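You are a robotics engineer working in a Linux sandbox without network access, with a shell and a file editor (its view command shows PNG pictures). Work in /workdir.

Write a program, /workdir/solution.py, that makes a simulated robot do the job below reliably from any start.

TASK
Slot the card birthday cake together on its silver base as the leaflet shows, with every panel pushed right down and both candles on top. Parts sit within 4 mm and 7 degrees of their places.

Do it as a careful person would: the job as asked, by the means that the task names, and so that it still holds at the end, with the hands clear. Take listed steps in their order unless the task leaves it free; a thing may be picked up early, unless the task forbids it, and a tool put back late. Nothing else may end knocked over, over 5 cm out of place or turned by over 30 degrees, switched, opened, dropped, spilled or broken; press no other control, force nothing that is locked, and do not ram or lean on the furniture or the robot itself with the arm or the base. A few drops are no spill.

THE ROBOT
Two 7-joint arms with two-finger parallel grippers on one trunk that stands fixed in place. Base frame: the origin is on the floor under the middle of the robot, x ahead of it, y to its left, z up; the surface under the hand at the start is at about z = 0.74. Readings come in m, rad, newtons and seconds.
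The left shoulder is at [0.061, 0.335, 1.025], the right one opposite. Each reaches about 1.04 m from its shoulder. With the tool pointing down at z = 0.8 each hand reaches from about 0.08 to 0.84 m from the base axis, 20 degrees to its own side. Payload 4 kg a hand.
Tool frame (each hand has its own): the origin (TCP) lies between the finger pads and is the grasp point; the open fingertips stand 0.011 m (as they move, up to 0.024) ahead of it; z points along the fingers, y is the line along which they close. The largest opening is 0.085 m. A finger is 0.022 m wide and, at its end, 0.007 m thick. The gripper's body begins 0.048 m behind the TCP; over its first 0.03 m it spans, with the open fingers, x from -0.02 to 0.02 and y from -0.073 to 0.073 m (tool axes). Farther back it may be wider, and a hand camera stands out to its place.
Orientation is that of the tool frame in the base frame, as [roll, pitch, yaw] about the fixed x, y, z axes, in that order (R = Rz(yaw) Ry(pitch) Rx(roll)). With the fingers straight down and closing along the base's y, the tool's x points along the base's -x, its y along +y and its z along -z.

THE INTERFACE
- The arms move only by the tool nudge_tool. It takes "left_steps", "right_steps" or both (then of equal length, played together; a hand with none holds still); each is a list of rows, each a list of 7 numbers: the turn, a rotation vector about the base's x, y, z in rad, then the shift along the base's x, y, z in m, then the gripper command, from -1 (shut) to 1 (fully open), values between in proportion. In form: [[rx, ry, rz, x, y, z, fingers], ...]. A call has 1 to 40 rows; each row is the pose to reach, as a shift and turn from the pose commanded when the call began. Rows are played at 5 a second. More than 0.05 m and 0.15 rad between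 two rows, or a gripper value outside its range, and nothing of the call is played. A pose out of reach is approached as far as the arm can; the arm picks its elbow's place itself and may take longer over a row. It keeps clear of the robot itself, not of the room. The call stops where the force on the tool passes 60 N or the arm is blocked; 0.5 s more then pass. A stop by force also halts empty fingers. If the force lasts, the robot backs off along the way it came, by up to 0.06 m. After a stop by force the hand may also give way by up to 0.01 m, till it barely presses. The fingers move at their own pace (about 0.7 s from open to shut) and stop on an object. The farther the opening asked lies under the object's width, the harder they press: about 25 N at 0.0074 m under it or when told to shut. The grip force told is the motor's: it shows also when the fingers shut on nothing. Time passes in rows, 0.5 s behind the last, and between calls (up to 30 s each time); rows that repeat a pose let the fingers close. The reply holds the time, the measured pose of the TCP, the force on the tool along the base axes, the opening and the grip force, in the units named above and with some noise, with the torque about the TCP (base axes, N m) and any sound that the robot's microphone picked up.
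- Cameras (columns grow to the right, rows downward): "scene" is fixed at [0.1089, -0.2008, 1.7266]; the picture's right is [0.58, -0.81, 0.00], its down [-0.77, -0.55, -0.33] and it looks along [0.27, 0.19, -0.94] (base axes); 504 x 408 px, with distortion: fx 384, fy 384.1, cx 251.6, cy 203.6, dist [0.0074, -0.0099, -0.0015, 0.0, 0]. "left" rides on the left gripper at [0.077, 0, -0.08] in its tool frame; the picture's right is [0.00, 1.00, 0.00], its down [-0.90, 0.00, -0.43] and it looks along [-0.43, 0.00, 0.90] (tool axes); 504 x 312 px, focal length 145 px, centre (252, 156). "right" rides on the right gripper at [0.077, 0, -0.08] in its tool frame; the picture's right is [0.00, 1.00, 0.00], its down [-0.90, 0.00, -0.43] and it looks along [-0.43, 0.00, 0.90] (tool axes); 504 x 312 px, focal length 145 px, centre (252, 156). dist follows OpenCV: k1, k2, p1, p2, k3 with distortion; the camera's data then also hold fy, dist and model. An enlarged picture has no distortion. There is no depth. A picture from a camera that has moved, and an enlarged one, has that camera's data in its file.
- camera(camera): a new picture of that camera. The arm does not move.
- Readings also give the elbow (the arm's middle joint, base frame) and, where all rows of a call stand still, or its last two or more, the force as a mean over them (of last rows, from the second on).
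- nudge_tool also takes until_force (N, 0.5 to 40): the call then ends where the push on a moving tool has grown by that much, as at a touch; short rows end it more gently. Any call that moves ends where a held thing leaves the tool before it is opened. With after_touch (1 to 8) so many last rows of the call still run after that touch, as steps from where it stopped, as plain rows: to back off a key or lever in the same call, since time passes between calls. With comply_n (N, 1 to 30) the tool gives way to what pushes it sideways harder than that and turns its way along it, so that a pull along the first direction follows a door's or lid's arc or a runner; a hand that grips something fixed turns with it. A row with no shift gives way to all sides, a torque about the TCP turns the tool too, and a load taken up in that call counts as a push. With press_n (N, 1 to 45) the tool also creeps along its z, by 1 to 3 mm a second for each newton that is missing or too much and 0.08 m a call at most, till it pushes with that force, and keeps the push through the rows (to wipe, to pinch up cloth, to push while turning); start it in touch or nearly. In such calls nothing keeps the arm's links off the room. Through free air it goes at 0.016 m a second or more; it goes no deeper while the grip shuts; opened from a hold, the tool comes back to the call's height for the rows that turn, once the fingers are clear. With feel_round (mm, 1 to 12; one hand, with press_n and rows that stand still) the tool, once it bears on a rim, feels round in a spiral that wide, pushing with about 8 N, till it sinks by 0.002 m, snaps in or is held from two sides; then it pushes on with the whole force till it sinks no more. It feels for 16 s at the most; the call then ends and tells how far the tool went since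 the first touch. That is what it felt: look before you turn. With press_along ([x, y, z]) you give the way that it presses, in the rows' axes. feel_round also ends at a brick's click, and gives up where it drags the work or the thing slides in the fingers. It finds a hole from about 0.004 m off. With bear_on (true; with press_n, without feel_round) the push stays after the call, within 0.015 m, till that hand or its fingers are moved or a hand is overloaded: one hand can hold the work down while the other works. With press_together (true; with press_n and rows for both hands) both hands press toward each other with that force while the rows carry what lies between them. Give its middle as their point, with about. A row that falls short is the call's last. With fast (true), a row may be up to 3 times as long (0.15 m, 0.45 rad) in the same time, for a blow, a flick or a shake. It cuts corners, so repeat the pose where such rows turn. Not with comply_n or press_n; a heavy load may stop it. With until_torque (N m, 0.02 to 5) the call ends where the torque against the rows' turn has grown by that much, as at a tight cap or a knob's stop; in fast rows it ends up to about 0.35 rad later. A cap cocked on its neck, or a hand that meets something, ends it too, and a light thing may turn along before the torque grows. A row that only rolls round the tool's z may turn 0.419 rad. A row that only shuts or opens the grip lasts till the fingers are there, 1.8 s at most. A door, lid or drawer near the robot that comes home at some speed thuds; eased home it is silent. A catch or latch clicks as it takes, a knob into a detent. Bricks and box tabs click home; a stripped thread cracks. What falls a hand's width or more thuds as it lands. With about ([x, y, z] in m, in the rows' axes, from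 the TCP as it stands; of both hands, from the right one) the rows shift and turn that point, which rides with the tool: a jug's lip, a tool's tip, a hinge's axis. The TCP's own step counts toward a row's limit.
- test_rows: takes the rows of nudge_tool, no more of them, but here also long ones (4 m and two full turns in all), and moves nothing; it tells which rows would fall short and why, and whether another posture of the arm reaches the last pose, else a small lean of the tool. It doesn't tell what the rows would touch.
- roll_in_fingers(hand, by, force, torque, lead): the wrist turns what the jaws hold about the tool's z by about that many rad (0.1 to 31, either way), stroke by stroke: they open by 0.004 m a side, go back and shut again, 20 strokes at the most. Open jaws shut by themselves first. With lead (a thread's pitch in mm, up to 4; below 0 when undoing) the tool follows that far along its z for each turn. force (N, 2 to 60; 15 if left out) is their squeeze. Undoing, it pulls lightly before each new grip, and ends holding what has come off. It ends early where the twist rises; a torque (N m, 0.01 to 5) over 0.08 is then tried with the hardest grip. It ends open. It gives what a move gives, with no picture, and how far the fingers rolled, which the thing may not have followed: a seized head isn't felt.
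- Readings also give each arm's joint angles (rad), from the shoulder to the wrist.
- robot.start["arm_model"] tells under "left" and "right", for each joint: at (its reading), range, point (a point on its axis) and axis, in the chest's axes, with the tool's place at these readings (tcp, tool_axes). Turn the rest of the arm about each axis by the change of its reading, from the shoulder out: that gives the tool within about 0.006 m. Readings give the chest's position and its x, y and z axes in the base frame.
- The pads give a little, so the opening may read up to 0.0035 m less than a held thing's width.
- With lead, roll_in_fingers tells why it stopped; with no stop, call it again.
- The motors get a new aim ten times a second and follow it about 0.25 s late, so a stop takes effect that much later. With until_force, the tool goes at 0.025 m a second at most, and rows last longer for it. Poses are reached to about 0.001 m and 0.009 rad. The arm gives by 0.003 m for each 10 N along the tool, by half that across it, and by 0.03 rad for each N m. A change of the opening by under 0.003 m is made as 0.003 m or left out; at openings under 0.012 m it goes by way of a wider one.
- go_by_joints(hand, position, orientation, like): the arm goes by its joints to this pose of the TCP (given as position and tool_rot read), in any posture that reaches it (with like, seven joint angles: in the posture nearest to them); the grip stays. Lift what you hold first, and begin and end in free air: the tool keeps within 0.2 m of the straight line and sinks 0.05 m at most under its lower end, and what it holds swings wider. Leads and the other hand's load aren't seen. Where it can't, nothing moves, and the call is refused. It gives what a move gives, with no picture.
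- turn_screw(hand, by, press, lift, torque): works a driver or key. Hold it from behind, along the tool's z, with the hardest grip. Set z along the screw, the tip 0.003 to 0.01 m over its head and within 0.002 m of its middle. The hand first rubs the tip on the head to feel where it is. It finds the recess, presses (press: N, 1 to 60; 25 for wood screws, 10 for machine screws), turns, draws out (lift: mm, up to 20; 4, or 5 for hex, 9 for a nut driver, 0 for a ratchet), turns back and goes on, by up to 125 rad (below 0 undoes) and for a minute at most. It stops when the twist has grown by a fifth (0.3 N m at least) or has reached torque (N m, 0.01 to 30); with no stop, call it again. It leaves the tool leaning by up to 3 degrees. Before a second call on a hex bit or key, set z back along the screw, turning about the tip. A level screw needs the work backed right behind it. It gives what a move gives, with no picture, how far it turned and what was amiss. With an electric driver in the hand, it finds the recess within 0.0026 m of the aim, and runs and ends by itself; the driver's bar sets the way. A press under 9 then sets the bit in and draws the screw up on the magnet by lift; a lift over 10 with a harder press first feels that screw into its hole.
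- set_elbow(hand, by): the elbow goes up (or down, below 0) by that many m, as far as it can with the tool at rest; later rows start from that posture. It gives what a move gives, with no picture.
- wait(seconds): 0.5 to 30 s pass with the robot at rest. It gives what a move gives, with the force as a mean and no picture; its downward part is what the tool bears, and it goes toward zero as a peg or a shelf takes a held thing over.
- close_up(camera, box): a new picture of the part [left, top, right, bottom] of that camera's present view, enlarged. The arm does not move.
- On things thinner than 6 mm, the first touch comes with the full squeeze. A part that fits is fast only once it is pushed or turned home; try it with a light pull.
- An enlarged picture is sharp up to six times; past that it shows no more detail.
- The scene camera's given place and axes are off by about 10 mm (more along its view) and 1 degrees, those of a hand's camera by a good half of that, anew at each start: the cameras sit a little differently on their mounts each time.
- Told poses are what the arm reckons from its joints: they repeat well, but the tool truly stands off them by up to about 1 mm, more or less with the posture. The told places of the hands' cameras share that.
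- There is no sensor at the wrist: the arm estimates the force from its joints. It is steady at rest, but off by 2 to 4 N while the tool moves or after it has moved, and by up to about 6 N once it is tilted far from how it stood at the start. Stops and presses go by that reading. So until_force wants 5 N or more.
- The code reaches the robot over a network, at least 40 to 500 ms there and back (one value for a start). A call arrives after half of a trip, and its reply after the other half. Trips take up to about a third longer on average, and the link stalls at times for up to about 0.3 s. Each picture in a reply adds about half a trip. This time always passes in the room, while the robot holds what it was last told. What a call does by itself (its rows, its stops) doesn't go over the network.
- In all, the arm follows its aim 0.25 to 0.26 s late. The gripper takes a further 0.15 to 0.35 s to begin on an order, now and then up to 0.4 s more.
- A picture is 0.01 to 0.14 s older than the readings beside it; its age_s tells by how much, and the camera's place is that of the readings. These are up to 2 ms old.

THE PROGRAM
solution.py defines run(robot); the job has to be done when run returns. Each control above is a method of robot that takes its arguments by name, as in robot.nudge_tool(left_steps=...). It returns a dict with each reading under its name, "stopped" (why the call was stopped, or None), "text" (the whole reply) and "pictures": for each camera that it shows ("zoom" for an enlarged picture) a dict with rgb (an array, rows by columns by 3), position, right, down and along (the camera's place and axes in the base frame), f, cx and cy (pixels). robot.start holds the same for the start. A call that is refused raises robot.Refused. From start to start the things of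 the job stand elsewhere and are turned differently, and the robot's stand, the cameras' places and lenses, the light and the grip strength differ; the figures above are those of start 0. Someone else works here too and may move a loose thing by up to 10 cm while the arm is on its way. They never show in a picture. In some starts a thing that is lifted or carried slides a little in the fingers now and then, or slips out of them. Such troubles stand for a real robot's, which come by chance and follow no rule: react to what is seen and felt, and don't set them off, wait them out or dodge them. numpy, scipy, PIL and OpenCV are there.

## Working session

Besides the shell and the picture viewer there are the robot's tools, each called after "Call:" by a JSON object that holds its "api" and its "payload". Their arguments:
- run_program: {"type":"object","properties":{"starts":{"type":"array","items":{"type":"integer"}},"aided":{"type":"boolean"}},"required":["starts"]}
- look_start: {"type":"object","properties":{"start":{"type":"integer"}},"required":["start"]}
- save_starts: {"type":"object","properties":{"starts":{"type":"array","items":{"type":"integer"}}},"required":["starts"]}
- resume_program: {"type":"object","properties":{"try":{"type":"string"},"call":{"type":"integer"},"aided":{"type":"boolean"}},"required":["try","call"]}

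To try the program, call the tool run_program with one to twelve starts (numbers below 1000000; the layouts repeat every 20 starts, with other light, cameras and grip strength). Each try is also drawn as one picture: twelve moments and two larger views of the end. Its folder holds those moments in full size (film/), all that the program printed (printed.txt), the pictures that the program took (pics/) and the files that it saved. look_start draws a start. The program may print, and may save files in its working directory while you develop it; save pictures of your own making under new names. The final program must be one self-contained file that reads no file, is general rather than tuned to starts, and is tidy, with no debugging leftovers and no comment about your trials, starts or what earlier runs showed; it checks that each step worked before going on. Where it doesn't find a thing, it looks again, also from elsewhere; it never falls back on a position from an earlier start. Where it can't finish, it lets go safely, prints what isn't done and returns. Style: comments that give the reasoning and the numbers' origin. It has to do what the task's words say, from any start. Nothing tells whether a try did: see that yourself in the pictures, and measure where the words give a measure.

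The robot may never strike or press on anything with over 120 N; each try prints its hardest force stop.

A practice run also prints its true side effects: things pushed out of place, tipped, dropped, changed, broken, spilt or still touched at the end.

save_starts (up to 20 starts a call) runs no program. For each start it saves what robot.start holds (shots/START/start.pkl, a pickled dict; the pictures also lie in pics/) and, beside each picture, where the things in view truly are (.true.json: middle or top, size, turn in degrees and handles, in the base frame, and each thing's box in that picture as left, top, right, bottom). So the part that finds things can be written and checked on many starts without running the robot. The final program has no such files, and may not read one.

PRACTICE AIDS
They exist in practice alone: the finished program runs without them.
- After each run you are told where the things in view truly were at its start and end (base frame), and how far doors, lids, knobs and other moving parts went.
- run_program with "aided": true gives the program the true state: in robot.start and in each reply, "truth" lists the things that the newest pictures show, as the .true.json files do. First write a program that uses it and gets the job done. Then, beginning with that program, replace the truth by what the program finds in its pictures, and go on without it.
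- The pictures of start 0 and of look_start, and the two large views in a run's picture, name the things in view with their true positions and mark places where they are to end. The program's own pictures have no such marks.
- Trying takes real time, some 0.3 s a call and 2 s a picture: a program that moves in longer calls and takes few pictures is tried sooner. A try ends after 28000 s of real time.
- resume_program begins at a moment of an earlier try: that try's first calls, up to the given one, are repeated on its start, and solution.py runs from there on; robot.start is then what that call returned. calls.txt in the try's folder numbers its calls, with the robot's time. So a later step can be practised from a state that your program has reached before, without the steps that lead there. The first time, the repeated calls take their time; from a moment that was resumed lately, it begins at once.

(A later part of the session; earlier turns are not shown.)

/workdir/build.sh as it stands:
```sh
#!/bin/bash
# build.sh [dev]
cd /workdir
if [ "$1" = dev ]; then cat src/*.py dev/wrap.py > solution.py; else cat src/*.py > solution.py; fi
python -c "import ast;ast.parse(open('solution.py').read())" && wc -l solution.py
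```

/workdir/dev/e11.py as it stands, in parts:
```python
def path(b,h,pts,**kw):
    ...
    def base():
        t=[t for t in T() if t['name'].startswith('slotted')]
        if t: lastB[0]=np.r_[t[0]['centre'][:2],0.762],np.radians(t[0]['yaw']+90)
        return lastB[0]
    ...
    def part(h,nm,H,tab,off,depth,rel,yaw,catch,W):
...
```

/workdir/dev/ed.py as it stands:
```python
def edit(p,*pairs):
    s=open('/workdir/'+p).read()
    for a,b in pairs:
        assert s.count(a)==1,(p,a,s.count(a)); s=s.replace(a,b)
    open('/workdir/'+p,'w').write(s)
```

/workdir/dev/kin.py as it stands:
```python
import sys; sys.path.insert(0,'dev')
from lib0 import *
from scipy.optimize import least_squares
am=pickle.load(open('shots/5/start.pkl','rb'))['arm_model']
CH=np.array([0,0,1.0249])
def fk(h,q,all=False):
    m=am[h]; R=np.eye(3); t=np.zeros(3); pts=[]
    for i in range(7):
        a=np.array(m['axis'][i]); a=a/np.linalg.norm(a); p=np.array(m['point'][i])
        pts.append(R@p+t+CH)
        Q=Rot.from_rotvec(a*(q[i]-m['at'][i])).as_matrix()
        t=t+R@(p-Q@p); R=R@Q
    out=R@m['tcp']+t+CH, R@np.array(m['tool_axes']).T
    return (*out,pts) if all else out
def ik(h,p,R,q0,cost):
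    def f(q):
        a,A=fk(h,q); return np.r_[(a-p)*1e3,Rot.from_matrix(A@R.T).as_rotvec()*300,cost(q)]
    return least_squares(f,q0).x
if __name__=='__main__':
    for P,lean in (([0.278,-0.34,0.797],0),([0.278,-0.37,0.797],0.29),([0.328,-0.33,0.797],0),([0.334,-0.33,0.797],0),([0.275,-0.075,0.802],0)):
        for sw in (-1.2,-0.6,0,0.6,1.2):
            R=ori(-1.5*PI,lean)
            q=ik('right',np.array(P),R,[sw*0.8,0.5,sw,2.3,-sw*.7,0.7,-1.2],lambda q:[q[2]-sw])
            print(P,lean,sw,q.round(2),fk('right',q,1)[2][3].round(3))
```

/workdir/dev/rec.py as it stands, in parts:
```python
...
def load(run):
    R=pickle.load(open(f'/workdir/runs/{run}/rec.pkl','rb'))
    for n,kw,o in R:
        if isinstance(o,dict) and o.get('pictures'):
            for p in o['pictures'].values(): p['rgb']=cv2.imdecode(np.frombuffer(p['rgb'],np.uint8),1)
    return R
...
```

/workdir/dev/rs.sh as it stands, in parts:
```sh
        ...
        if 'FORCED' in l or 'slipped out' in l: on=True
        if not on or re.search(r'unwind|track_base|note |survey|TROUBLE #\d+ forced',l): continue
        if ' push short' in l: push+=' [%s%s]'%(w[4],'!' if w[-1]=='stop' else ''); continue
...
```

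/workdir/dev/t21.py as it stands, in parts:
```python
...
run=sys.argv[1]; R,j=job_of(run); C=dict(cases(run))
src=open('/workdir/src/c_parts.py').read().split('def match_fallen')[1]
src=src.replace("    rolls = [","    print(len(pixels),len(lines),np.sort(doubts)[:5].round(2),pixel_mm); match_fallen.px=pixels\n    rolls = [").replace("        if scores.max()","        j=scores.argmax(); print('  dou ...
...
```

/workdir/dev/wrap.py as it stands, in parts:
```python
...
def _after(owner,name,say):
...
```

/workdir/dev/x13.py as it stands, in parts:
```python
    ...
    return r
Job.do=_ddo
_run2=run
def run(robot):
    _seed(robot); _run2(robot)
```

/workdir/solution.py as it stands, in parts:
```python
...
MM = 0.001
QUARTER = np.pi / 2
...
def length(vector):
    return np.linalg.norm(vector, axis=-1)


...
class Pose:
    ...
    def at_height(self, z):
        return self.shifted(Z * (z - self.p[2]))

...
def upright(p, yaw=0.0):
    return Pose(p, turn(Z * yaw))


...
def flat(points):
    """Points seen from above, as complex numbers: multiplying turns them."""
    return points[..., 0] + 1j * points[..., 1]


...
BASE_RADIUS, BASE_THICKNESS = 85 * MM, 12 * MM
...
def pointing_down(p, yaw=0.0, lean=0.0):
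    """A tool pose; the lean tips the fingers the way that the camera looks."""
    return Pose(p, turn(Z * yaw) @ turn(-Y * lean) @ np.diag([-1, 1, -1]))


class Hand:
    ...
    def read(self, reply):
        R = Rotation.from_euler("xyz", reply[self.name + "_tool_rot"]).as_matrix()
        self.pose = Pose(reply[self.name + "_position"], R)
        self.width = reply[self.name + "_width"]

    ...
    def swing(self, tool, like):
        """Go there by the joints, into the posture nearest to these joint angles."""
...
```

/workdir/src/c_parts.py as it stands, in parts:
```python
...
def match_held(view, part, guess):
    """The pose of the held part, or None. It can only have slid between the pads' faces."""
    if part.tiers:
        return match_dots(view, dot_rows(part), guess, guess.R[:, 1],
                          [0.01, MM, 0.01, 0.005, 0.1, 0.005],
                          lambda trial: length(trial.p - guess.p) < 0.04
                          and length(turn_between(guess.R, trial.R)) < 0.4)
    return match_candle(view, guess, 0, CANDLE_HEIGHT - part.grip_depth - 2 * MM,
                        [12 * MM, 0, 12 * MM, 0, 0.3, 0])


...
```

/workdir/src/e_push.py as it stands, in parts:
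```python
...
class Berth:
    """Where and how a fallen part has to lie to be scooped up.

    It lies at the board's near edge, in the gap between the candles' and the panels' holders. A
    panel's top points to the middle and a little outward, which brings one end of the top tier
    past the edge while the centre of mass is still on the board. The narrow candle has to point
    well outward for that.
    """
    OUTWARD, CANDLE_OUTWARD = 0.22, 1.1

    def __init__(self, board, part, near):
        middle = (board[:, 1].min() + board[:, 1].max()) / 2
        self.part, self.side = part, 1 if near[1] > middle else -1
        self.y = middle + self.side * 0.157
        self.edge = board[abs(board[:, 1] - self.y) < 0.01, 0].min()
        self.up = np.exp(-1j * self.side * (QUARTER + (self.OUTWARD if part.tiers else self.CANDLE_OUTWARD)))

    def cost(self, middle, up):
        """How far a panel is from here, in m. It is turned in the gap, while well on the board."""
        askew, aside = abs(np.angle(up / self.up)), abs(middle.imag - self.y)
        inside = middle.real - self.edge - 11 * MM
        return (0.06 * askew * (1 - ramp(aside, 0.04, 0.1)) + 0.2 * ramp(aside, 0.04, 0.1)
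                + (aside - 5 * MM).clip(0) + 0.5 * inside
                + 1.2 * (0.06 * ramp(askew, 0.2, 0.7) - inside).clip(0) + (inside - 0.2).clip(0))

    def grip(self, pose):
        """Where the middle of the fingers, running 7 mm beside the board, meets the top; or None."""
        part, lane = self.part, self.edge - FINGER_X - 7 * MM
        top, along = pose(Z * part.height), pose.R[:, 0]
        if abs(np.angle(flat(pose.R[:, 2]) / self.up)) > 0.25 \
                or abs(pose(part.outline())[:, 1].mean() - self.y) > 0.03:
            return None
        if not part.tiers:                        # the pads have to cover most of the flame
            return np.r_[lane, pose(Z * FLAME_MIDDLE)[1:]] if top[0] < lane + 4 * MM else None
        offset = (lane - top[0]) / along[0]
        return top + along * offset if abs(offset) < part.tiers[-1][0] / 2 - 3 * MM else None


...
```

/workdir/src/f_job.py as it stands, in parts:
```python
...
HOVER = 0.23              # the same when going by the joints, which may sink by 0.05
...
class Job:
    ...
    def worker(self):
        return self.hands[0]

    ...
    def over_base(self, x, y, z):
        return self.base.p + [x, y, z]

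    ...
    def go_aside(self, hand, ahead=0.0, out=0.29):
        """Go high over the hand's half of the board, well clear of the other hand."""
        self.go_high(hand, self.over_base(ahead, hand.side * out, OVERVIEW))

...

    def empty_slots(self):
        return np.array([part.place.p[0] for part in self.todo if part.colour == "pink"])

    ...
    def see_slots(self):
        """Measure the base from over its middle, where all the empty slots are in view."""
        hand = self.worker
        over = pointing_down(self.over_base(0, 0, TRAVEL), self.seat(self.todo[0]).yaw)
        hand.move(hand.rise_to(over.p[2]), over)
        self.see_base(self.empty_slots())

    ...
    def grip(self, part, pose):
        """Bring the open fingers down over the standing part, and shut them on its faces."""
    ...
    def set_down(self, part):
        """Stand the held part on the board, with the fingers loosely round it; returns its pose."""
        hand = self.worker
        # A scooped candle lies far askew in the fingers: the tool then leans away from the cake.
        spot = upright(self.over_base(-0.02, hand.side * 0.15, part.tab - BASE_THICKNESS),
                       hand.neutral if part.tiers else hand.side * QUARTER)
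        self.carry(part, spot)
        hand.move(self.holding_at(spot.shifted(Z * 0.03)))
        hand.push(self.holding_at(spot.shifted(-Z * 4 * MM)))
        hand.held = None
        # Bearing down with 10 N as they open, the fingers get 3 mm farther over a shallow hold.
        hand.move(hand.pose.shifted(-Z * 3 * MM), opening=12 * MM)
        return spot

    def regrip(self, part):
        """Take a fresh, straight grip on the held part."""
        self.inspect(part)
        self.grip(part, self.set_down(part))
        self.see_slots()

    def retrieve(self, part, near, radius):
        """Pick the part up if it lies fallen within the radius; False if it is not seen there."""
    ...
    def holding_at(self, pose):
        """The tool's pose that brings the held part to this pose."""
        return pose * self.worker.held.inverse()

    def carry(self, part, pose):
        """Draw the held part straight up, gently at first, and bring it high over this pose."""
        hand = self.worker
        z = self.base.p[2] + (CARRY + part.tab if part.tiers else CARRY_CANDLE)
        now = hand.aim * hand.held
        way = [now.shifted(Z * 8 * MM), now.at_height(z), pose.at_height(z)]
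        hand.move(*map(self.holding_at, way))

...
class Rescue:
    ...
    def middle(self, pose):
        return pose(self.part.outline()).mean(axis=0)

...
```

```bash
cd /workdir && ./build.sh && cat > dev/t40.py <<'E'
import sys; sys.path.insert(0,'dev'); sys.path.insert(0,'.')
from kin import *
import solution as S
np.set_printoptions(suppress=True,linewidth=200)
for h,side in (('left',1),('right',-1)):
  for B in ((.415,-.035),(.415,.065),(.465,-.085),(.515,.115),(.565,-.035),(.565,.065)):
    for lean in (-0.7,-1.25):
      for z in (.80,.98):
        T=S.pointing_down([B[0]-.02,B[1]+side*.15,z],side*S.QUARTER,lean)
        w=T(-S.Z*S.WRIST); sh=S.SHOULDER*[1,side,1]
        bearing=np.angle(S.flat(w-sh))
        best=None
        for q5 in (-1.5,1.5):
          for q7 in (-1.5,0,1.5):
            q=ik(h,T.p,T.R,[-side*bearing,0.6,0,1.9,q5,1.3,q7],lambda q:[q[2]*3])
            if q[5]>0 and (best is None or abs(q).max()<abs(best).max()): best=q
        q=best
        print(h,B,lean,z,'wrist',w.round(2),'reach %.2f'%S.length(w-sh),'b %.2f'%(-side*bearing),q.round(2),'elbow',fk(h,q,1)[2][3].round(2))
E
python dev/t40.py; python - <<'E'
import pickle,numpy as np
for run,a,b in (('055_start62',238,250),('055_start62',388,393),('055_start67',232,237)):
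    R=pickle.load(open('/workdir/runs/%s/rec.pkl'%run,'rb'))
    for i in range(a,b):
        n,k,o=R[i]
        if isinstance(o,dict) and 'left_elbow' in o:
            h='left' if a==238 else 'right'
            print(i,n,o[h+'_position'],o[h+'_tool_rot'],o[h+'_joint angles'],o[h+'_elbow'])
E
```

```text
1805 solution.py
left (0.415, -0.035) -0.7 0.8 wrist [0.4  0.31 1.04] reach 0.33 b 0.06 [ 0.04  0.71  0.    2.24 -1.38  0.71  2.84] elbow [0.33 0.32 1.34]
left (0.415, -0.035) -0.7 0.98 wrist [0.4  0.31 1.22] reach 0.39 b 0.06 [ 0.04  0.26 -0.    2.07 -0.87  1.    2.09] elbow [0.17 0.33 1.43]
left (0.415, -0.035) -1.25 0.8 wrist [0.4  0.41 0.9 ] reach 0.37 b -0.22 [-0.23  1.11  0.    2.14 -1.37  1.23 -3.03] elbow [0.43 0.42 1.21]
left (0.415, -0.035) -1.25 0.98 wrist [0.4  0.41 1.08] reach 0.35 b -0.22 [-0.23  0.6  -0.    2.2  -1.24  1.35  2.79] elbow [0.29 0.39 1.37]
left (0.415, 0.065) -0.7 0.8 wrist [0.4  0.41 1.04] reach 0.34 b -0.23 [-0.25  0.71 -0.    2.2  -1.09  0.78  2.83] elbow [0.33 0.4  1.34]
left (0.415, 0.065) -0.7 0.98 wrist [0.4  0.41 1.22] reach 0.39 b -0.23 [-0.25  0.28 -0.    2.04 -0.75  1.16  2.25] elbow [0.17 0.36 1.43]
left (0.415, 0.065) -1.25 0.8 wrist [0.4  0.51 0.9 ] reach 0.40 b -0.48 [-0.49  1.11  0.    2.02 -1.08  1.25  3.13] elbow [0.39 0.51 1.21]
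left (0.415, 0.065) -1.25 0.98 wrist [0.4  0.51 1.08] reach 0.38 b -0.48 [-0.49  0.63  0.    2.08 -1.    1.47  2.77] elbow [0.28 0.45 1.36]
left (0.465, -0.085) -0.7 0.8 wrist [0.45 0.26 1.04] reach 0.39 b 0.18 [ 0.17  0.75  0.    2.06 -1.34  0.71  2.62] elbow [0.34 0.29 1.33]
left (0.465, -0.085) -0.7 0.98 wrist [0.45 0.26 1.22] reach 0.44 b 0.18 [ 0.17  0.36 -0.    1.91 -0.89  0.96  1.97] elbow [0.21 0.31 1.42]
left (0.465, -0.085) -1.25 0.8 wrist [0.45 0.36 0.9 ] reach 0.41 b -0.06 [-0.08  1.11  0.    2.   -1.48  1.25  3.11] elbow [0.44 0.36 1.21]
left (0.465, -0.085) -1.25 0.98 wrist [0.45 0.36 1.08] reach 0.39 b -0.06 [-0.08  0.64 -0.    2.06 -1.36  1.31  2.69] elbow [0.31 0.35 1.36]
left (0.515, 0.115) -0.7 0.8 wrist [0.5  0.46 1.04] reach 0.45 b -0.29 [-0.3   0.82 -0.    1.83 -0.86  0.95  2.55] elbow [0.35 0.43 1.31]
left (0.515, 0.115) -0.7 0.98 wrist [0.5  0.46 1.22] reach 0.49 b -0.29 [-0.3   0.49  0.    1.69 -0.7   1.29  2.19] elbow [0.25 0.39 1.4 ]
left (0.515, 0.115) -1.25 0.8 wrist [0.5  0.56 0.9 ] reach 0.50 b -0.48 [-0.49  1.16 -0.    1.64 -1.01  1.42  2.84] elbow [0.4  0.51 1.19]
left (0.515, 0.115) -1.25 0.98 wrist [0.5  0.56 1.08] reach 0.49 b -0.48 [-0.49  0.78  0.    1.69 -1.    1.6   2.56] elbow [0.32 0.47 1.32]
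left (0.565, -0.035) -0.7 0.8 wrist [0.54 0.31 1.04] reach 0.48 b 0.04 [ 0.03  0.85  0.    1.72 -1.02  0.86  2.35] elbow [0.38 0.33 1.3 ]
left (0.565, -0.035) -0.7 0.98 wrist [0.54 0.31 1.22] reach 0.52 b 0.04 [ 0.03  0.55  0.    1.59 -0.79  1.13  1.94] elbow [0.28 0.33 1.38]
left (0.565, -0.035) -1.25 0.8 wrist [0.55 0.41 0.9 ] reach 0.51 b -0.15 [-0.16  1.16 -0.    1.64 -1.31  1.32  2.79] elbow [0.44 0.4  1.19]
left (0.565, -0.035) -1.25 0.98 wrist [0.55 0.41 1.08] reach 0.49 b -0.15 [-0.16  0.78  0.    1.69 -1.24  1.42  2.47] elbow [0.35 0.38 1.32]
left (0.565, 0.065) -0.7 0.8 wrist [0.54 0.41 1.04] reach 0.49 b -0.16 [-0.17  0.86 -0.    1.7  -0.89  0.96  2.42] elbow [0.37 0.39 1.3 ]
left (0.565, 0.065) -0.7 0.98 wrist [0.54 0.41 1.22] reach 0.53 b -0.16 [-0.17  0.56  0.    1.56 -0.73  1.26  2.06] elbow [0.28 0.37 1.38]
left (0.565, 0.065) -1.25 0.8 wrist [0.55 0.51 0.9 ] reach 0.53 b -0.35 [-0.36  1.18 -0.    1.54 -1.12  1.42  2.75] elbow [0.42 0.47 1.18]
left (0.565, 0.065) -1.25 0.98 wrist [0.55 0.51 1.08] reach 0.52 b -0.35 [-0.36  0.82 -0.    1.59 -1.1   1.55  2.47] elbow [0.35 0.44 1.31]
right (0.415, -0.035) -0.7 0.8 wrist [ 0.4  -0.38  1.04] reach 0.34 b -0.15 [-0.16  0.71 -0.    2.22 -1.18  0.76  2.84] elbow [ 0.33 -0.38  1.34]
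right (0.415, -0.035) -0.7 0.98 wrist [ 0.4  -0.38  1.22] reach 0.39 b -0.15 [-0.16  0.26  0.    2.06 -0.79  1.11  2.21] elbow [ 0.17 -0.35  1.43]
right (0.415, -0.035) -1.25 0.8 wrist [ 0.4  -0.48  0.9 ] reach 0.39 b -0.41 [-0.42  1.11 -0.    2.07 -1.16  1.24 -3.11] elbow [ 0.4  -0.49  1.21]
right (0.415, -0.035) -1.25 0.98 wrist [ 0.4  -0.48  1.08] reach 0.37 b -0.41 [-0.42  0.62  0.    2.12 -1.07  1.43  2.78] elbow [ 0.28 -0.43  1.37]
right (0.415, 0.065) -0.7 0.8 wrist [ 0.4  -0.28  1.04] reach 0.34 b 0.15 [ 0.13  0.71  0.    2.23 -1.46  0.7   2.82] elbow [ 0.33 -0.3   1.34]
right (0.415, 0.065) -0.7 0.98 wrist [ 0.4  -0.28  1.22] reach 0.39 b 0.15 [ 0.13  0.26  0.    2.06 -0.91  0.95  2.04] elbow [ 0.17 -0.32  1.43]
right (0.415, 0.065) -1.25 0.8 wrist [ 0.4  -0.38  0.9 ] reach 0.36 b -0.13 [-0.15  1.12 -0.    2.15 -1.47  1.23 -3.01] elbow [ 0.43 -0.39  1.21]
right (0.415, 0.065) -1.25 0.98 wrist [ 0.4  -0.38  1.08] reach 0.34 b -0.13 [-0.15  0.59  0.    2.21 -1.32  1.32  2.8 ] elbow [ 0.29 -0.37  1.37]
right (0.465, -0.085) -0.7 0.8 wrist [ 0.45 -0.43  1.04] reach 0.40 b -0.25 [-0.27  0.76 -0.    2.03 -0.97  0.85  2.68] elbow [ 0.34 -0.41  1.33]
right (0.465, -0.085) -0.7 0.98 wrist [ 0.45 -0.43  1.22] reach 0.44 b -0.25 [-0.27  0.38 -0.    1.88 -0.73  1.21  2.22] elbow [ 0.21 -0.38  1.42]
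right (0.465, -0.085) -1.25 0.8 wrist [ 0.45 -0.53  0.9 ] reach 0.45 b -0.47 [-0.48  1.12  0.    1.85 -1.05  1.33  2.98] elbow [ 0.39 -0.51  1.21]
right (0.465, -0.085) -1.25 0.98 wrist [ 0.45 -0.53  1.08] reach 0.43 b -0.47 [-0.48  0.7  -0.    1.9  -1.    1.53  2.67] elbow [ 0.3  -0.46  1.35]
right (0.515, 0.115) -0.7 0.8 wrist [ 0.5  -0.23  1.04] reach 0.45 b 0.23 [ 0.21  0.8   0.    1.87 -1.23  0.73  2.42] elbow [ 0.36 -0.27  1.32]
right (0.515, 0.115) -0.7 0.98 wrist [ 0.5  -0.23  1.22] reach 0.49 b 0.23 [ 0.21  0.47 -0.    1.73 -0.86  0.98  1.87] elbow [ 0.25 -0.29  1.4 ]
right (0.515, 0.115) -1.25 0.8 wrist [ 0.5  -0.33  0.9 ] reach 0.45 b 0.01 [ 0.    1.12 -0.    1.84 -1.51  1.25  2.96] elbow [ 0.44 -0.34  1.21]
right (0.515, 0.115) -1.25 0.98 wrist [ 0.5  -0.33  1.08] reach 0.44 b 0.01 [ 0.    0.7   0.    1.89 -1.4   1.3   2.57] elbow [ 0.33 -0.34  1.35]
right (0.565, -0.035) -0.7 0.8 wrist [ 0.54 -0.38  1.04] reach 0.49 b -0.10 [-0.11  0.86 -0.    1.71 -0.93  0.92  2.4 ] elbow [ 0.37 -0.37  1.3 ]
right (0.565, -0.035) -0.7 0.98 wrist [ 0.54 -0.38  1.22] reach 0.52 b -0.10 [-0.11  0.55  0.    1.58 -0.75  1.22  2.03] elbow [ 0.28 -0.36  1.38]
right (0.565, -0.035) -1.25 0.8 wrist [ 0.55 -0.48  0.9 ] reach 0.52 b -0.29 [-0.3   1.17 -0.    1.58 -1.17  1.38  2.76] elbow [ 0.43 -0.45  1.19]
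right (0.565, -0.035) -1.25 0.98 wrist [ 0.55 -0.48  1.08] reach 0.51 b -0.29 [-0.3   0.8   0.    1.63 -1.14  1.51  2.47] elbow [ 0.35 -0.42  1.32]
right (0.565, 0.065) -0.7 0.8 wrist [ 0.54 -0.28  1.04] reach 0.49 b 0.10 [ 0.09  0.85  0.    1.72 -1.06  0.83  2.32] elbow [ 0.38 -0.31  1.3 ]
right (0.565, 0.065) -0.7 0.98 wrist [ 0.54 -0.28  1.22] reach 0.52 b 0.10 [ 0.09  0.55 -0.    1.58 -0.8   1.1   1.89] elbow [ 0.28 -0.32  1.38]
right (0.565, 0.065) -1.25 0.8 wrist [ 0.55 -0.38  0.9 ] reach 0.50 b -0.09 [-0.1   1.16  0.    1.66 -1.37  1.3   2.8 ] elbow [ 0.44 -0.37  1.19]
right (0.565, 0.065) -1.25 0.98 wrist [ 0.55 -0.38  1.08] reach 0.49 b -0.09 [-0.1   0.77  0.    1.71 -1.29  1.38  2.47] elbow [ 0.35 -0.37  1.33]
238 nudge_tool [0.4653, 0.0145, 0.9537] [-3.138, -0.005, -0.002] [0.651, 0.557, -0.016, 1.401, 0.016, 1.182, -0.67] [0.2401, 0.1991, 1.3822]
239 nudge_tool [0.4652, 0.0146, 0.9537] [-3.14, -0.003, -0.002] [0.651, 0.557, -0.017, 1.403, 0.014, 1.18, -0.668] [0.2398, 0.2, 1.3821]
241 nudge_tool [0.4455, 0.1837, 0.9725] [3.14, -1.227, -1.569] [-1.103, 1.283, -1.401, 1.946, 0.019, 0.747, 1.58] [0.231, 0.693, 1.15]
242 nudge_tool [0.4447, 0.1834, 0.8451] [3.135, -1.225, -1.564] [-1.065, 1.511, -1.203, 1.937, 0.175, 0.651, 1.724] [0.2551, 0.7021, 1.0558]
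243 nudge_tool [0.445, 0.183, 0.8408] [3.138, -1.211, -1.569] [-1.058, 1.504, -1.194, 1.939, 0.182, 0.642, 1.721] [0.2577, 0.7001, 1.0578]
244 nudge_tool [0.4451, 0.1828, 0.8399] [3.14, -1.208, -1.572] [-1.056, 1.504, -1.192, 1.937, 0.183, 0.642, 1.721] [0.2579, 0.6999, 1.0589]
245 nudge_tool [0.4466, 0.1649, 0.7996] [-3.136, -0.016, -1.567] [0.115, 0.656, -0.401, 1.927, 0.398, 0.625, 0.801] [0.3141, 0.3072, 1.36]
246 nudge_tool [0.4456, 0.165, 0.7992] [-3.136, -0.016, -1.567] [0.115, 0.656, -0.4, 1.93, 0.4, 0.621, 0.801] [0.3131, 0.3061, 1.3599]
247 nudge_tool [0.4657, 0.014, 0.9587] [-3.14, -0.017, 0.0] [0.578, 0.553, -0.148, 1.401, 0.098, 1.182, -0.74] [0.2469, 0.214, 1.3828]
249 nudge_tool [0.4659, 0.015, 0.9571] [-3.14, -0.004, 0.0] [0.571, 0.562, -0.15, 1.393, 0.091, 1.194, -0.73] [0.2512, 0.2139, 1.382]
388 nudge_tool [0.4636, 0.0147, 0.9541] [3.14, 0.0, 0.002] [0.716, 0.595, 0.017, 1.33, -0.009, 1.216, -0.696] [0.242, -0.179, 1.3729]
389 nudge_tool [0.4635, 0.0144, 0.9543] [3.14, 0.0, 0.002] [0.716, 0.595, 0.017, 1.332, -0.009, 1.216, -0.695] [0.242, -0.179, 1.3729]
391 nudge_tool [0.4488, -0.0804, 0.9591] [-2.794, -0.813, 0.77] [-0.766, 0.721, -1.26, 2.199, -0.229, 0.143, 0.934] [0.25, -0.5261, 1.3449]
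392 nudge_tool [0.4646, 0.0145, 0.9426] [3.137, -0.006, -0.002] [0.74, 0.606, 0.056, 1.353, -0.026, 1.185, -0.688] [0.2409, -0.1719, 1.3711]
232 nudge_tool [0.5659, 0.0153, 0.955] [3.14, -0.002, 0.002] [0.735, 0.808, 0.328, 0.948, -0.237, 1.415, -0.464] [0.2911, -0.1288, 1.3139]
233 nudge_tool [0.5657, 0.0151, 0.9548] [3.14, -0.002, 0.002] [0.735, 0.808, 0.328, 0.949, -0.236, 1.415, -0.464] [0.291, -0.1301, 1.3141]
235 nudge_tool [0.5439, -0.1106, 0.9709] [-2.904, -0.96, 1.101] [-0.691, 0.84, -1.012, 1.812, -0.489, 0.588, 1.578] [0.293, -0.5341, 1.31]
236 nudge_tool [0.5669, 0.0148, 0.9492] [3.137, 0.001, -0.004] [0.747, 0.82, 0.367, 0.948, -0.265, 1.417, -0.454] [0.2911, -0.1239, 1.3101]
```

```bash
cd /workdir && cat > dev/t40.py <<'E'
import sys; sys.path.insert(0,'dev'); sys.path.insert(0,'.')
from kin import *
import solution as S
np.set_printoptions(suppress=True,linewidth=200)
h,side='right',-1
for off in (0.3,0.55,0.8):
  print('off',off)
  for B in ((.415,-.035),(.415,.065),(.465,-.085),(.515,.115),(.565,-.035),(.565,.065)):
    for lean in (-1.25,):
      for z in (.80,.98):
        T=S.pointing_down([B[0]-.06,B[1]+side*.17,z],side*(S.QUARTER-off)+(0),lean)
        w=T(-S.Z*S.WRIST); sh=S.SHOULDER*[1,side,1]
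        if w[0]<T.p[0]:
            T=S.pointing_down(T.p,side*(S.QUARTER+off),lean); w=T(-S.Z*S.WRIST); sg='+'
        else: sg='-'
        bearing=np.angle(S.flat(w-sh))
        q=ik(h,T.p,T.R,[-side*bearing,0.6,0,1.9,-1.2,1.3,2.4],lambda q:[q[2]*3])
        print(sg,B,lean,z,'wrist',w.round(2),'reach %.2f'%S.length(w-sh),'b %.2f'%(-side*bearing),q.round(2),'elbow',fk(h,q,1)[2][3].round(2),'wall %.2f'%(B[1]-.6))
E
python dev/t40.py
```

```text
off 0.3
- (0.415, -0.035) -1.25 0.8 wrist [ 0.44 -0.49  0.9 ] reach 0.43 b -0.38 [-0.39  1.11  0.    1.92 -0.86  1.32  3.05] elbow [ 0.41 -0.48  1.21] wall -0.64
- (0.415, -0.035) -1.25 0.98 wrist [ 0.44 -0.49  1.08] reach 0.41 b -0.38 [-0.39  0.67  0.    1.97 -0.82  1.58  2.77] elbow [ 0.3  -0.43  1.35] wall -0.64
- (0.415, 0.065) -1.25 0.8 wrist [ 0.44 -0.39  0.9 ] reach 0.40 b -0.13 [-0.15  1.11 -0.    2.   -1.12  1.26  3.12] elbow [ 0.43 -0.39  1.21] wall -0.53
- (0.415, 0.065) -1.25 0.98 wrist [ 0.44 -0.39  1.08] reach 0.39 b -0.13 [-0.15  0.64  0.    2.06 -1.04  1.46  2.75] elbow [ 0.31 -0.37  1.36] wall -0.53
- (0.465, -0.085) -1.25 0.8 wrist [ 0.49 -0.54  0.9 ] reach 0.49 b -0.44 [-0.45  1.15 -0.    1.69 -0.78  1.46  2.92] elbow [ 0.4 -0.5  1.2] wall -0.68
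- (0.465, -0.085) -1.25 0.98 wrist [ 0.49 -0.54  1.08] reach 0.48 b -0.44 [-0.45  0.76 -0.    1.74 -0.78  1.7   2.68] elbow [ 0.32 -0.46  1.33] wall -0.68
- (0.515, 0.115) -1.25 0.8 wrist [ 0.54 -0.34  0.9 ] reach 0.50 b -0.00 [-0.01  1.15  0.    1.68 -1.18  1.36  2.84] elbow [ 0.44 -0.34  1.2 ] wall -0.48
- (0.515, 0.115) -1.25 0.98 wrist [ 0.54 -0.34  1.08] reach 0.48 b -0.00 [-0.01  0.77 -0.    1.73 -1.13  1.5   2.53] elbow [ 0.35 -0.34  1.33] wall -0.48
- (0.565, -0.035) -1.25 0.8 wrist [ 0.59 -0.49  0.9 ] reach 0.57 b -0.28 [-0.29  1.22 -0.    1.39 -0.91  1.56  2.71] elbow [ 0.44 -0.45  1.17] wall -0.64
- (0.565, -0.035) -1.25 0.98 wrist [ 0.59 -0.49  1.08] reach 0.55 b -0.28 [-0.29  0.88 -0.    1.44 -0.93  1.74  2.48] elbow [ 0.37 -0.43  1.29] wall -0.64
- (0.565, 0.065) -1.25 0.8 wrist [ 0.59 -0.39  0.9 ] reach 0.55 b -0.10 [-0.11  1.2   0.    1.47 -1.07  1.46  2.71] elbow [ 0.45 -0.38  1.18] wall -0.53
- (0.565, 0.065) -1.25 0.98 wrist [ 0.59 -0.39  1.08] reach 0.54 b -0.10 [-0.11  0.85 -0.    1.52 -1.06  1.61  2.45] elbow [ 0.37 -0.37  1.3 ] wall -0.53
off 0.55
- (0.415, -0.035) -1.25 0.8 wrist [ 0.51 -0.46  0.9 ] reach 0.48 b -0.26 [-0.28  1.14  0.    1.73 -0.71  1.45  2.96] elbow [ 0.43 -0.44  1.2 ] wall -0.64
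- (0.415, -0.035) -1.25 0.98 wrist [ 0.51 -0.46  1.08] reach 0.47 b -0.26 [-0.28  0.74 -0.    1.79 -0.71  1.71  2.74] elbow [ 0.33 -0.41  1.33] wall -0.64
- (0.415, 0.065) -1.25 0.8 wrist [ 0.51 -0.36  0.9 ] reach 0.47 b -0.05 [-0.06  1.13 -0.    1.79 -0.92  1.38  2.96] elbow [ 0.44 -0.36  1.2 ] wall -0.53
- (0.415, 0.065) -1.25 0.98 wrist [ 0.51 -0.36  1.08] reach 0.45 b -0.05 [-0.06  0.72  0.    1.84 -0.89  1.6   2.68] elbow [ 0.34 -0.35  1.34] wall -0.53
- (0.465, -0.085) -1.25 0.8 wrist [ 0.56 -0.51  0.9 ] reach 0.54 b -0.33 [-0.34  1.19 -0.    1.5  -0.64  1.61  2.86] elbow [ 0.43 -0.47  1.18] wall -0.68
- (0.465, -0.085) -1.25 0.98 wrist [ 0.56 -0.51  1.08] reach 0.53 b -0.33 [-0.34  0.84 -0.    1.55 -0.67  1.85  2.68] elbow [ 0.35 -0.44  1.31] wall -0.68
- (0.515, 0.115) -1.25 0.8 wrist [ 0.61 -0.31  0.9 ] reach 0.56 b 0.05 [ 0.04  1.22  0.    1.41 -0.98  1.52  2.7 ] elbow [ 0.45 -0.32  1.17] wall -0.48
- (0.515, 0.115) -1.25 0.98 wrist [ 0.61 -0.31  1.08] reach 0.55 b 0.05 [ 0.04  0.87 -0.    1.46 -0.99  1.68  2.45] elbow [ 0.38 -0.32  1.3 ] wall -0.48
- (0.565, -0.035) -1.25 0.8 wrist [ 0.66 -0.46  0.9 ] reach 0.62 b -0.20 [-0.21  1.3  -0.    1.13 -0.78  1.76  2.64] elbow [ 0.46 -0.42  1.14] wall -0.64
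- (0.565, -0.035) -1.25 0.98 wrist [ 0.66 -0.46  1.08] reach 0.61 b -0.20 [-0.21  0.99 -0.    1.18 -0.83  1.94  2.45] elbow [ 0.4  -0.41  1.26] wall -0.64
- (0.565, 0.065) -1.25 0.8 wrist [ 0.66 -0.36  0.9 ] reach 0.61 b -0.03 [-0.04  1.28 -0.    1.19 -0.91  1.65  2.6 ] elbow [ 0.46 -0.35  1.14] wall -0.53
- (0.565, 0.065) -1.25 0.98 wrist [ 0.66 -0.36  1.08] reach 0.60 b -0.03 [-0.04  0.97  0.    1.24 -0.94  1.81  2.39] elbow [ 0.41 -0.35  1.26] wall -0.53
off 0.8
- (0.415, -0.035) -1.25 0.8 wrist [ 0.57 -0.41  0.9 ] reach 0.53 b -0.15 [-0.16  1.18  0.    1.56 -0.58  1.59  2.91] elbow [ 0.44 -0.4   1.19] wall -0.64
- (0.415, -0.035) -1.25 0.98 wrist [ 0.57 -0.41  1.08] reach 0.51 b -0.15 [-0.16  0.81 -0.    1.61 -0.6   1.85  2.74] elbow [ 0.36 -0.38  1.31] wall -0.64
- (0.415, 0.065) -1.25 0.8 wrist [ 0.57 -0.31  0.9 ] reach 0.52 b 0.05 [ 0.04  1.17  0.    1.59 -0.76  1.53  2.87] elbow [ 0.45 -0.32  1.19] wall -0.53
- (0.415, 0.065) -1.25 0.98 wrist [ 0.57 -0.31  1.08] reach 0.51 b 0.05 [ 0.04  0.8   0.    1.64 -0.77  1.75  2.65] elbow [ 0.36 -0.32  1.32] wall -0.53
- (0.465, -0.085) -1.25 0.8 wrist [ 0.62 -0.46  0.9 ] reach 0.58 b -0.22 [-0.23  1.24 -0.    1.32 -0.52  1.75  2.85] elbow [ 0.45 -0.43  1.16] wall -0.68
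- (0.465, -0.085) -1.25 0.98 wrist [ 0.62 -0.46  1.08] reach 0.57 b -0.22 [-0.23  0.91  0.    1.37 -0.56  1.99  2.7 ] elbow [ 0.38 -0.41  1.28] wall -0.68
- (0.515, 0.115) -1.25 0.8 wrist [ 0.67 -0.26  0.9 ] reach 0.62 b 0.12 [ 0.11  1.3   0.    1.13 -0.84  1.72  2.61] elbow [ 0.46 -0.29  1.14] wall -0.48
- (0.515, 0.115) -1.25 0.98 wrist [ 0.67 -0.26  1.08] reach 0.61 b 0.12 [ 0.11  0.99 -0.    1.19 -0.88  1.89  2.41] elbow [ 0.41 -0.3   1.26] wall -0.48
- (0.565, -0.035) -1.25 0.8 wrist [ 0.72 -0.41  0.9 ] reach 0.67 b -0.11 [-0.12  1.41 -0.    0.84 -0.67  1.97  2.6 ] elbow [ 0.47 -0.39  1.09] wall -0.64
- (0.565, -0.035) -1.25 0.98 wrist [ 0.72 -0.41  1.08] reach 0.66 b -0.11 [-0.12  1.11  0.    0.91 -0.75  2.15  2.43] elbow [ 0.43 -0.38  1.21] wall -0.64
- (0.565, 0.065) -1.25 0.8 wrist [ 0.72 -0.31  0.9 ] reach 0.67 b 0.04 [ 0.03  1.39 -0.    0.87 -0.8   1.88  2.52] elbow [ 0.47 -0.32  1.1 ] wall -0.53
- (0.565, 0.065) -1.25 0.98 wrist [ 0.72 -0.31  1.08] reach 0.66 b 0.04 [ 0.03  1.1   0.    0.94 -0.87  2.04  2.34] elbow [ 0.43 -0.32  1.22] wall -0.53
```

```bash
cd /workdir && cp -r src old/src_v8 && PYTHONPATH=dev python - <<'E'
from ed import edit
edit('src/f_job.py',
('''        # A scooped candle lies far askew in the fingers: the tool then leans away from the cake.
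        spot = upright(self.over_base(-0.02, hand.side * 0.15, part.tab - BASE_THICKNESS),
                       hand.neutral if part.tiers else hand.side * QUARTER)
        self.carry(part, spot)
''','''        spot = upright(self.over_base(-0.04, hand.side * 0.15, part.tab - BASE_THICKNESS), hand.neutral)
        if hand.held.R[0, 2] < 0.6:
            self.carry(part, spot)
        else:
            # A scooped candle lies 70 degrees askew in the fingers, so the tool has to lean. Rows
            # would swing the elbow out for that; at this yaw the wrist does it within its ranges.
            spot = upright(spot.p, hand.side * 1.0)
            self.go_aside(hand)
            hand.swing(self.holding_at(spot).at_height(self.base.p[2] + HOVER),
                       [-0.1, 0.8, 0, 1.5, -0.8, 1.7, 2.6])
'''),
('''        self.grip(part, self.set_down(part))
        self.see_slots()
''','''        self.grip(part, self.set_down(part))
        self.go_aside(self.worker)
        self.see_slots()
'''))
edit('src/c_parts.py',('[12 * MM, 0, 12 * MM, 0, 0.3, 0])','[16 * MM, 0, 12 * MM, 0, 0.5, 0])'))
edit('src/e_push.py',
('''    OUTWARD, CANDLE_OUTWARD = 0.22, 1.1
''','''    OUTWARD = 0.22
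'''),
('''        self.up = np.exp(-1j * self.side * (QUARTER + (self.OUTWARD if part.tiers else self.CANDLE_OUTWARD)))
''','''        outward, self.inset = (self.OUTWARD, 11 * MM) if part.tiers else (1.1, 8 * MM)
        self.up = np.exp(-1j * self.side * (QUARTER + outward))
'''),
('inside = middle.real - self.edge - 11 * MM','inside = middle.real - self.edge - self.inset'),
('top[0] < lane + 4 * MM','top[0] < lane + 5 * MM'))
s=open('dev/x13.py').read()
if 'empty_slots' not in s: s=s.replace("Job.do=_ddo","Job.do=_ddo\nJob.empty_slots=lambda j: np.array([])\nalign_base=lambda v,b: b")
open('dev/x13.py','w').write(s)
E
cat >> dev/wrap.py <<'E'
_after(Hand,'swing',lambda r,h,t,like:None if like[6]==0 else 'SWING %s q %s elbow %s'%(h.name,_ST['last'][h.name+'_joint angles'],_ST['last'][h.name+'_elbow']))
_after(Job,'set_down',lambda r,j,p:'q %s elbow %s'%(_ST['last'][j.worker.name+'_joint angles'],_ST['last'][j.worker.name+'_elbow']))
_after(Job,'grip',lambda r,j,p,o:'q %s elbow %s'%(_ST['last'][j.worker.name+'_joint angles'],_ST['last'][j.worker.name+'_elbow']))
E
sed -i 's/unwind|track_base|note /unwind|swing None|track_base|note /' dev/rs.sh
cat src/*.py dev/wrap.py dev/drop.py dev/x13.py > solution.py; python -c "import solution"
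```

```text
(no output)
```

Call:
{"api": "run_program", "payload": {"starts": [62,64,72,71], "aided": true}}

```text
start 62: the program ran to its end; ended at 745 s after 342 calls; force stops 0; side effects: none; picture: runs/056_start62/film.png
truly, at the start (base frame, m): low pink card panel middle [0.328, 0.305, 0.771], turned -90.0 degrees; medium pink card panel middle [0.497, 0.305, 0.785], turned -90.0 degrees; tall pink card panel middle [0.553, 0.305, 0.798], turned -90.0 degrees; medium pink card panel middle [0.441, 0.305, 0.785], turned -90.0 degrees; low pink card panel middle [0.384, 0.305, 0.771], turned -90.0 degrees; low cream card panel middle [0.384, -0.275, 0.767], turned -90.0 degrees; medium cream card panel middle [0.44, -0.275, 0.781], turned -90.0 degrees; tall cream card panel middle [0.552, -0.275, 0.794], turned -90.0 degrees; medium cream card panel middle [0.496, -0.275, 0.781], turned -90.0 degrees; low cream card panel middle [0.328, -0.275, 0.767], turned -90.0 degrees; card candle middle [0.325, 0.055, 0.777], turned -90.0 degrees; card candle middle [0.325, -0.025, 0.777], turned -90.0 degrees; birthday cake leaflet middle [0.751, -0.096, 0.873], turned -83.0 degrees; slotted silver base middle [0.465, 0.015, 0.756], turned -90.0 degrees; blue project board middle [0.44, 0.015, 0.751], turned -90.0 degrees
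truly, at the end (base frame, m): low pink card panel middle [0.328, 0.305, 0.771], turned -90.0 degrees; medium pink card panel middle [0.496, 0.305, 0.785], turned -90.0 degrees; tall pink card panel middle [0.552, 0.305, 0.798], turned -90.0 degrees; medium pink card panel middle [0.44, 0.305, 0.785], turned -90.0 degrees; low pink card panel middle [0.384, 0.305, 0.771], turned -90.0 degrees; low cream card panel middle [0.384, -0.275, 0.767], turned -90.0 degrees; medium cream card panel middle [0.44, -0.275, 0.781], turned -90.0 degrees; tall cream card panel middle [0.552, -0.275, 0.794], turned -90.0 degrees; medium cream card panel middle [0.496, -0.275, 0.781], turned -90.0 degrees; low cream card panel middle [0.328, -0.275, 0.767], turned -90.0 degrees; card candle middle [0.566, 0.204, 0.777], turned 0.0 degrees; card candle middle [0.565, -0.175, 0.777], turned 0.0 degrees; birthday cake leaflet middle [0.751, -0.096, 0.873], turned -83.0 degrees; slotted silver base middle [0.465, 0.015, 0.756], turned -90.0 degrees; blue project board middle [0.44, 0.015, 0.751], turned -90.0 degrees
The cake is built.

start 64: the program ran to its end; ended at 756 s after 296 calls; force stops 0; side effects: none; picture: runs/056_start64/film.png
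truly, at the start (base frame, m): low pink card panel middle [0.278, 0.355, 0.771], turned -90.0 degrees; medium pink card panel middle [0.447, 0.355, 0.785], turned -90.0 degrees; tall pink card panel middle [0.503, 0.355, 0.798], turned -90.0 degrees; medium pink card panel middle [0.391, 0.355, 0.785], turned -90.0 degrees; low pink card panel middle [0.334, 0.355, 0.771], turned -90.0 degrees; low cream card panel middle [0.334, -0.225, 0.767], turned -90.0 degrees; medium cream card panel middle [0.39, -0.225, 0.781], turned -90.0 degrees; tall cream card panel middle [0.502, -0.225, 0.794], turned -90.0 degrees; medium cream card panel middle [0.446, -0.225, 0.781], turned -90.0 degrees; low cream card panel middle [0.278, -0.225, 0.767], turned -90.0 degrees; card candle middle [0.275, 0.105, 0.777], turned -90.0 degrees; card candle middle [0.275, 0.025, 0.777], turned -90.0 degrees; slotted silver base middle [0.415, 0.065, 0.756], turned -90.0 degrees; birthday cake leaflet middle [0.684, 0.133, 0.873], turned -90.0 degrees; blue project board middle [0.39, 0.065, 0.751], turned -90.0 degrees
truly, at the end (base frame, m): low pink card panel middle [0.278, 0.355, 0.771], turned -90.0 degrees; medium pink card panel middle [0.446, 0.357, 0.785], turned -90.0 degrees; tall pink card panel middle [0.502, 0.355, 0.798], turned -90.0 degrees; medium pink card panel middle [0.39, 0.355, 0.785], turned -90.0 degrees; low pink card panel middle [0.334, 0.355, 0.771], turned -90.0 degrees; low cream card panel middle [0.334, -0.225, 0.767], turned -90.0 degrees; medium cream card panel middle [0.39, -0.225, 0.781], turned -90.0 degrees; tall cream card panel middle [0.502, -0.225, 0.794], turned -90.0 degrees; medium cream card panel middle [0.446, -0.225, 0.781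], turned -90.0 degrees; low cream card panel middle [0.278, -0.225, 0.767], turned -90.0 degrees; card candle middle [0.516, 0.255, 0.777], turned -180.0 degrees; card candle middle [0.515, -0.125, 0.777], turned 0.0 degrees; birthday cake leaflet middle [0.684, 0.133, 0.873], turned -90.0 degrees; slotted silver base middle [0.415, 0.065, 0.756], turned -90.0 degrees; blue project board middle [0.39, 0.065, 0.751], turned -90.0 degrees
The cake is built.

start 72: the program ran to its end; ended at 853 s after 345 calls; force stops 0; side effects: none; picture: runs/056_start72/film.png
truly, at the start (base frame, m): low pink card panel middle [0.378, 0.405, 0.771], turned -90.0 degrees; medium pink card panel middle [0.547, 0.405, 0.785], turned -90.0 degrees; tall pink card panel middle [0.603, 0.405, 0.798], turned -90.0 degrees; medium pink card panel middle [0.491, 0.405, 0.785], turned -90.0 degrees; low pink card panel middle [0.434, 0.405, 0.771], turned -90.0 degrees; low cream card panel middle [0.434, -0.175, 0.767], turned -90.0 degrees; medium cream card panel middle [0.49, -0.175, 0.781], turned -90.0 degrees; tall cream card panel middle [0.602, -0.175, 0.794], turned -90.0 degrees; medium cream card panel middle [0.546, -0.175, 0.781], turned -90.0 degrees; low cream card panel middle [0.378, -0.175, 0.767], turned -90.0 degrees; card candle middle [0.375, 0.155, 0.777], turned -90.0 degrees; card candle middle [0.375, 0.075, 0.777], turned -90.0 degrees; slotted silver base middle [0.515, 0.115, 0.756], turned -90.0 degrees; blue project board middle [0.49, 0.115, 0.751], turned -90.0 degrees
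truly, at the end (base frame, m): low pink card panel middle [0.378, 0.405, 0.771], turned -90.0 degrees; medium pink card panel middle [0.546, 0.407, 0.785], turned -90.0 degrees; tall pink card panel middle [0.602, 0.405, 0.798], turned -90.0 degrees; medium pink card panel middle [0.49, 0.405, 0.785], turned -90.0 degrees; low pink card panel middle [0.434, 0.405, 0.771], turned -90.0 degrees; low cream card panel middle [0.434, -0.175, 0.767], turned -90.0 degrees; medium cream card panel middle [0.49, -0.175, 0.781], turned -90.0 degrees; tall cream card panel middle [0.602, -0.175, 0.794], turned -90.0 degrees; medium cream card panel middle [0.546, -0.175, 0.781], turned -90.0 degrees; low cream card panel middle [0.378, -0.175, 0.767], turned -90.0 degrees; card candle middle [0.615, 0.304, 0.777], turned 0.0 degrees; card candle middle [0.615, -0.076, 0.777], turned -180.0 degrees; slotted silver base middle [0.515, 0.115, 0.756], turned -90.0 degrees; blue project board middle [0.49, 0.115, 0.751], turned -90.0 degrees; birthday cake leaflet middle [0.806, 0.153, 0.873], turned -85.0 degrees
The cake is built.

start 71: the program ran to its end; ended at 584 s after 273 calls; force stops 0; side effects: none; picture: runs/056_start71/film.png
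truly, at the start (base frame, m): low pink card panel middle [0.328, 0.205, 0.771], turned -90.0 degrees; medium pink card panel middle [0.497, 0.205, 0.785], turned -90.0 degrees; tall pink card panel middle [0.553, 0.205, 0.798], turned -90.0 degrees; medium pink card panel middle [0.441, 0.205, 0.785], turned -90.0 degrees; low pink card panel middle [0.384, 0.205, 0.771], turned -90.0 degrees; low cream card panel middle [0.384, -0.375, 0.767], turned -90.0 degrees; medium cream card panel middle [0.44, -0.375, 0.781], turned -90.0 degrees; tall cream card panel middle [0.552, -0.375, 0.794], turned -90.0 degrees; medium cream card panel middle [0.496, -0.375, 0.781], turned -90.0 degrees; low cream card panel middle [0.328, -0.375, 0.767], turned -90.0 degrees; card candle middle [0.325, -0.045, 0.777], turned -90.0 degrees; card candle middle [0.325, -0.125, 0.777], turned -90.0 degrees; slotted silver base middle [0.465, -0.085, 0.756], turned -90.0 degrees; blue project board middle [0.44, -0.085, 0.751], turned -90.0 degrees; birthday cake leaflet middle [0.765, -0.023, 0.873], turned -76.0 degrees
truly, at the end (base frame, m): low pink card panel middle [0.328, 0.205, 0.771], turned -90.0 degrees; medium pink card panel middle [0.497, 0.207, 0.785], turned -90.0 degrees; tall pink card panel middle [0.552, 0.205, 0.798], turned -90.0 degrees; medium pink card panel middle [0.44, 0.205, 0.785], turned -90.0 degrees; low pink card panel middle [0.384, 0.205, 0.771], turned -90.0 degrees; low cream card panel middle [0.384, -0.375, 0.767], turned -90.0 degrees; medium cream card panel middle [0.44, -0.375, 0.781], turned -90.0 degrees; tall cream card panel middle [0.552, -0.375, 0.794], turned -90.0 degrees; medium cream card panel middle [0.496, -0.375,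 0.781], turned -90.0 degrees; low cream card panel middle [0.328, -0.375, 0.767], turned -90.0 degrees; card candle middle [0.567, 0.104, 0.777], turned 0.0 degrees; card candle middle [0.567, 0.135, 0.751], turned 0.0 degrees; slotted silver base middle [0.465, -0.085, 0.756], turned -90.0 degrees; blue project board middle [0.44, -0.085, 0.751], turned -90.0 degrees; birthday cake leaflet middle [0.765, -0.023, 0.873], turned -76.0 degrees
The cake is built.
```

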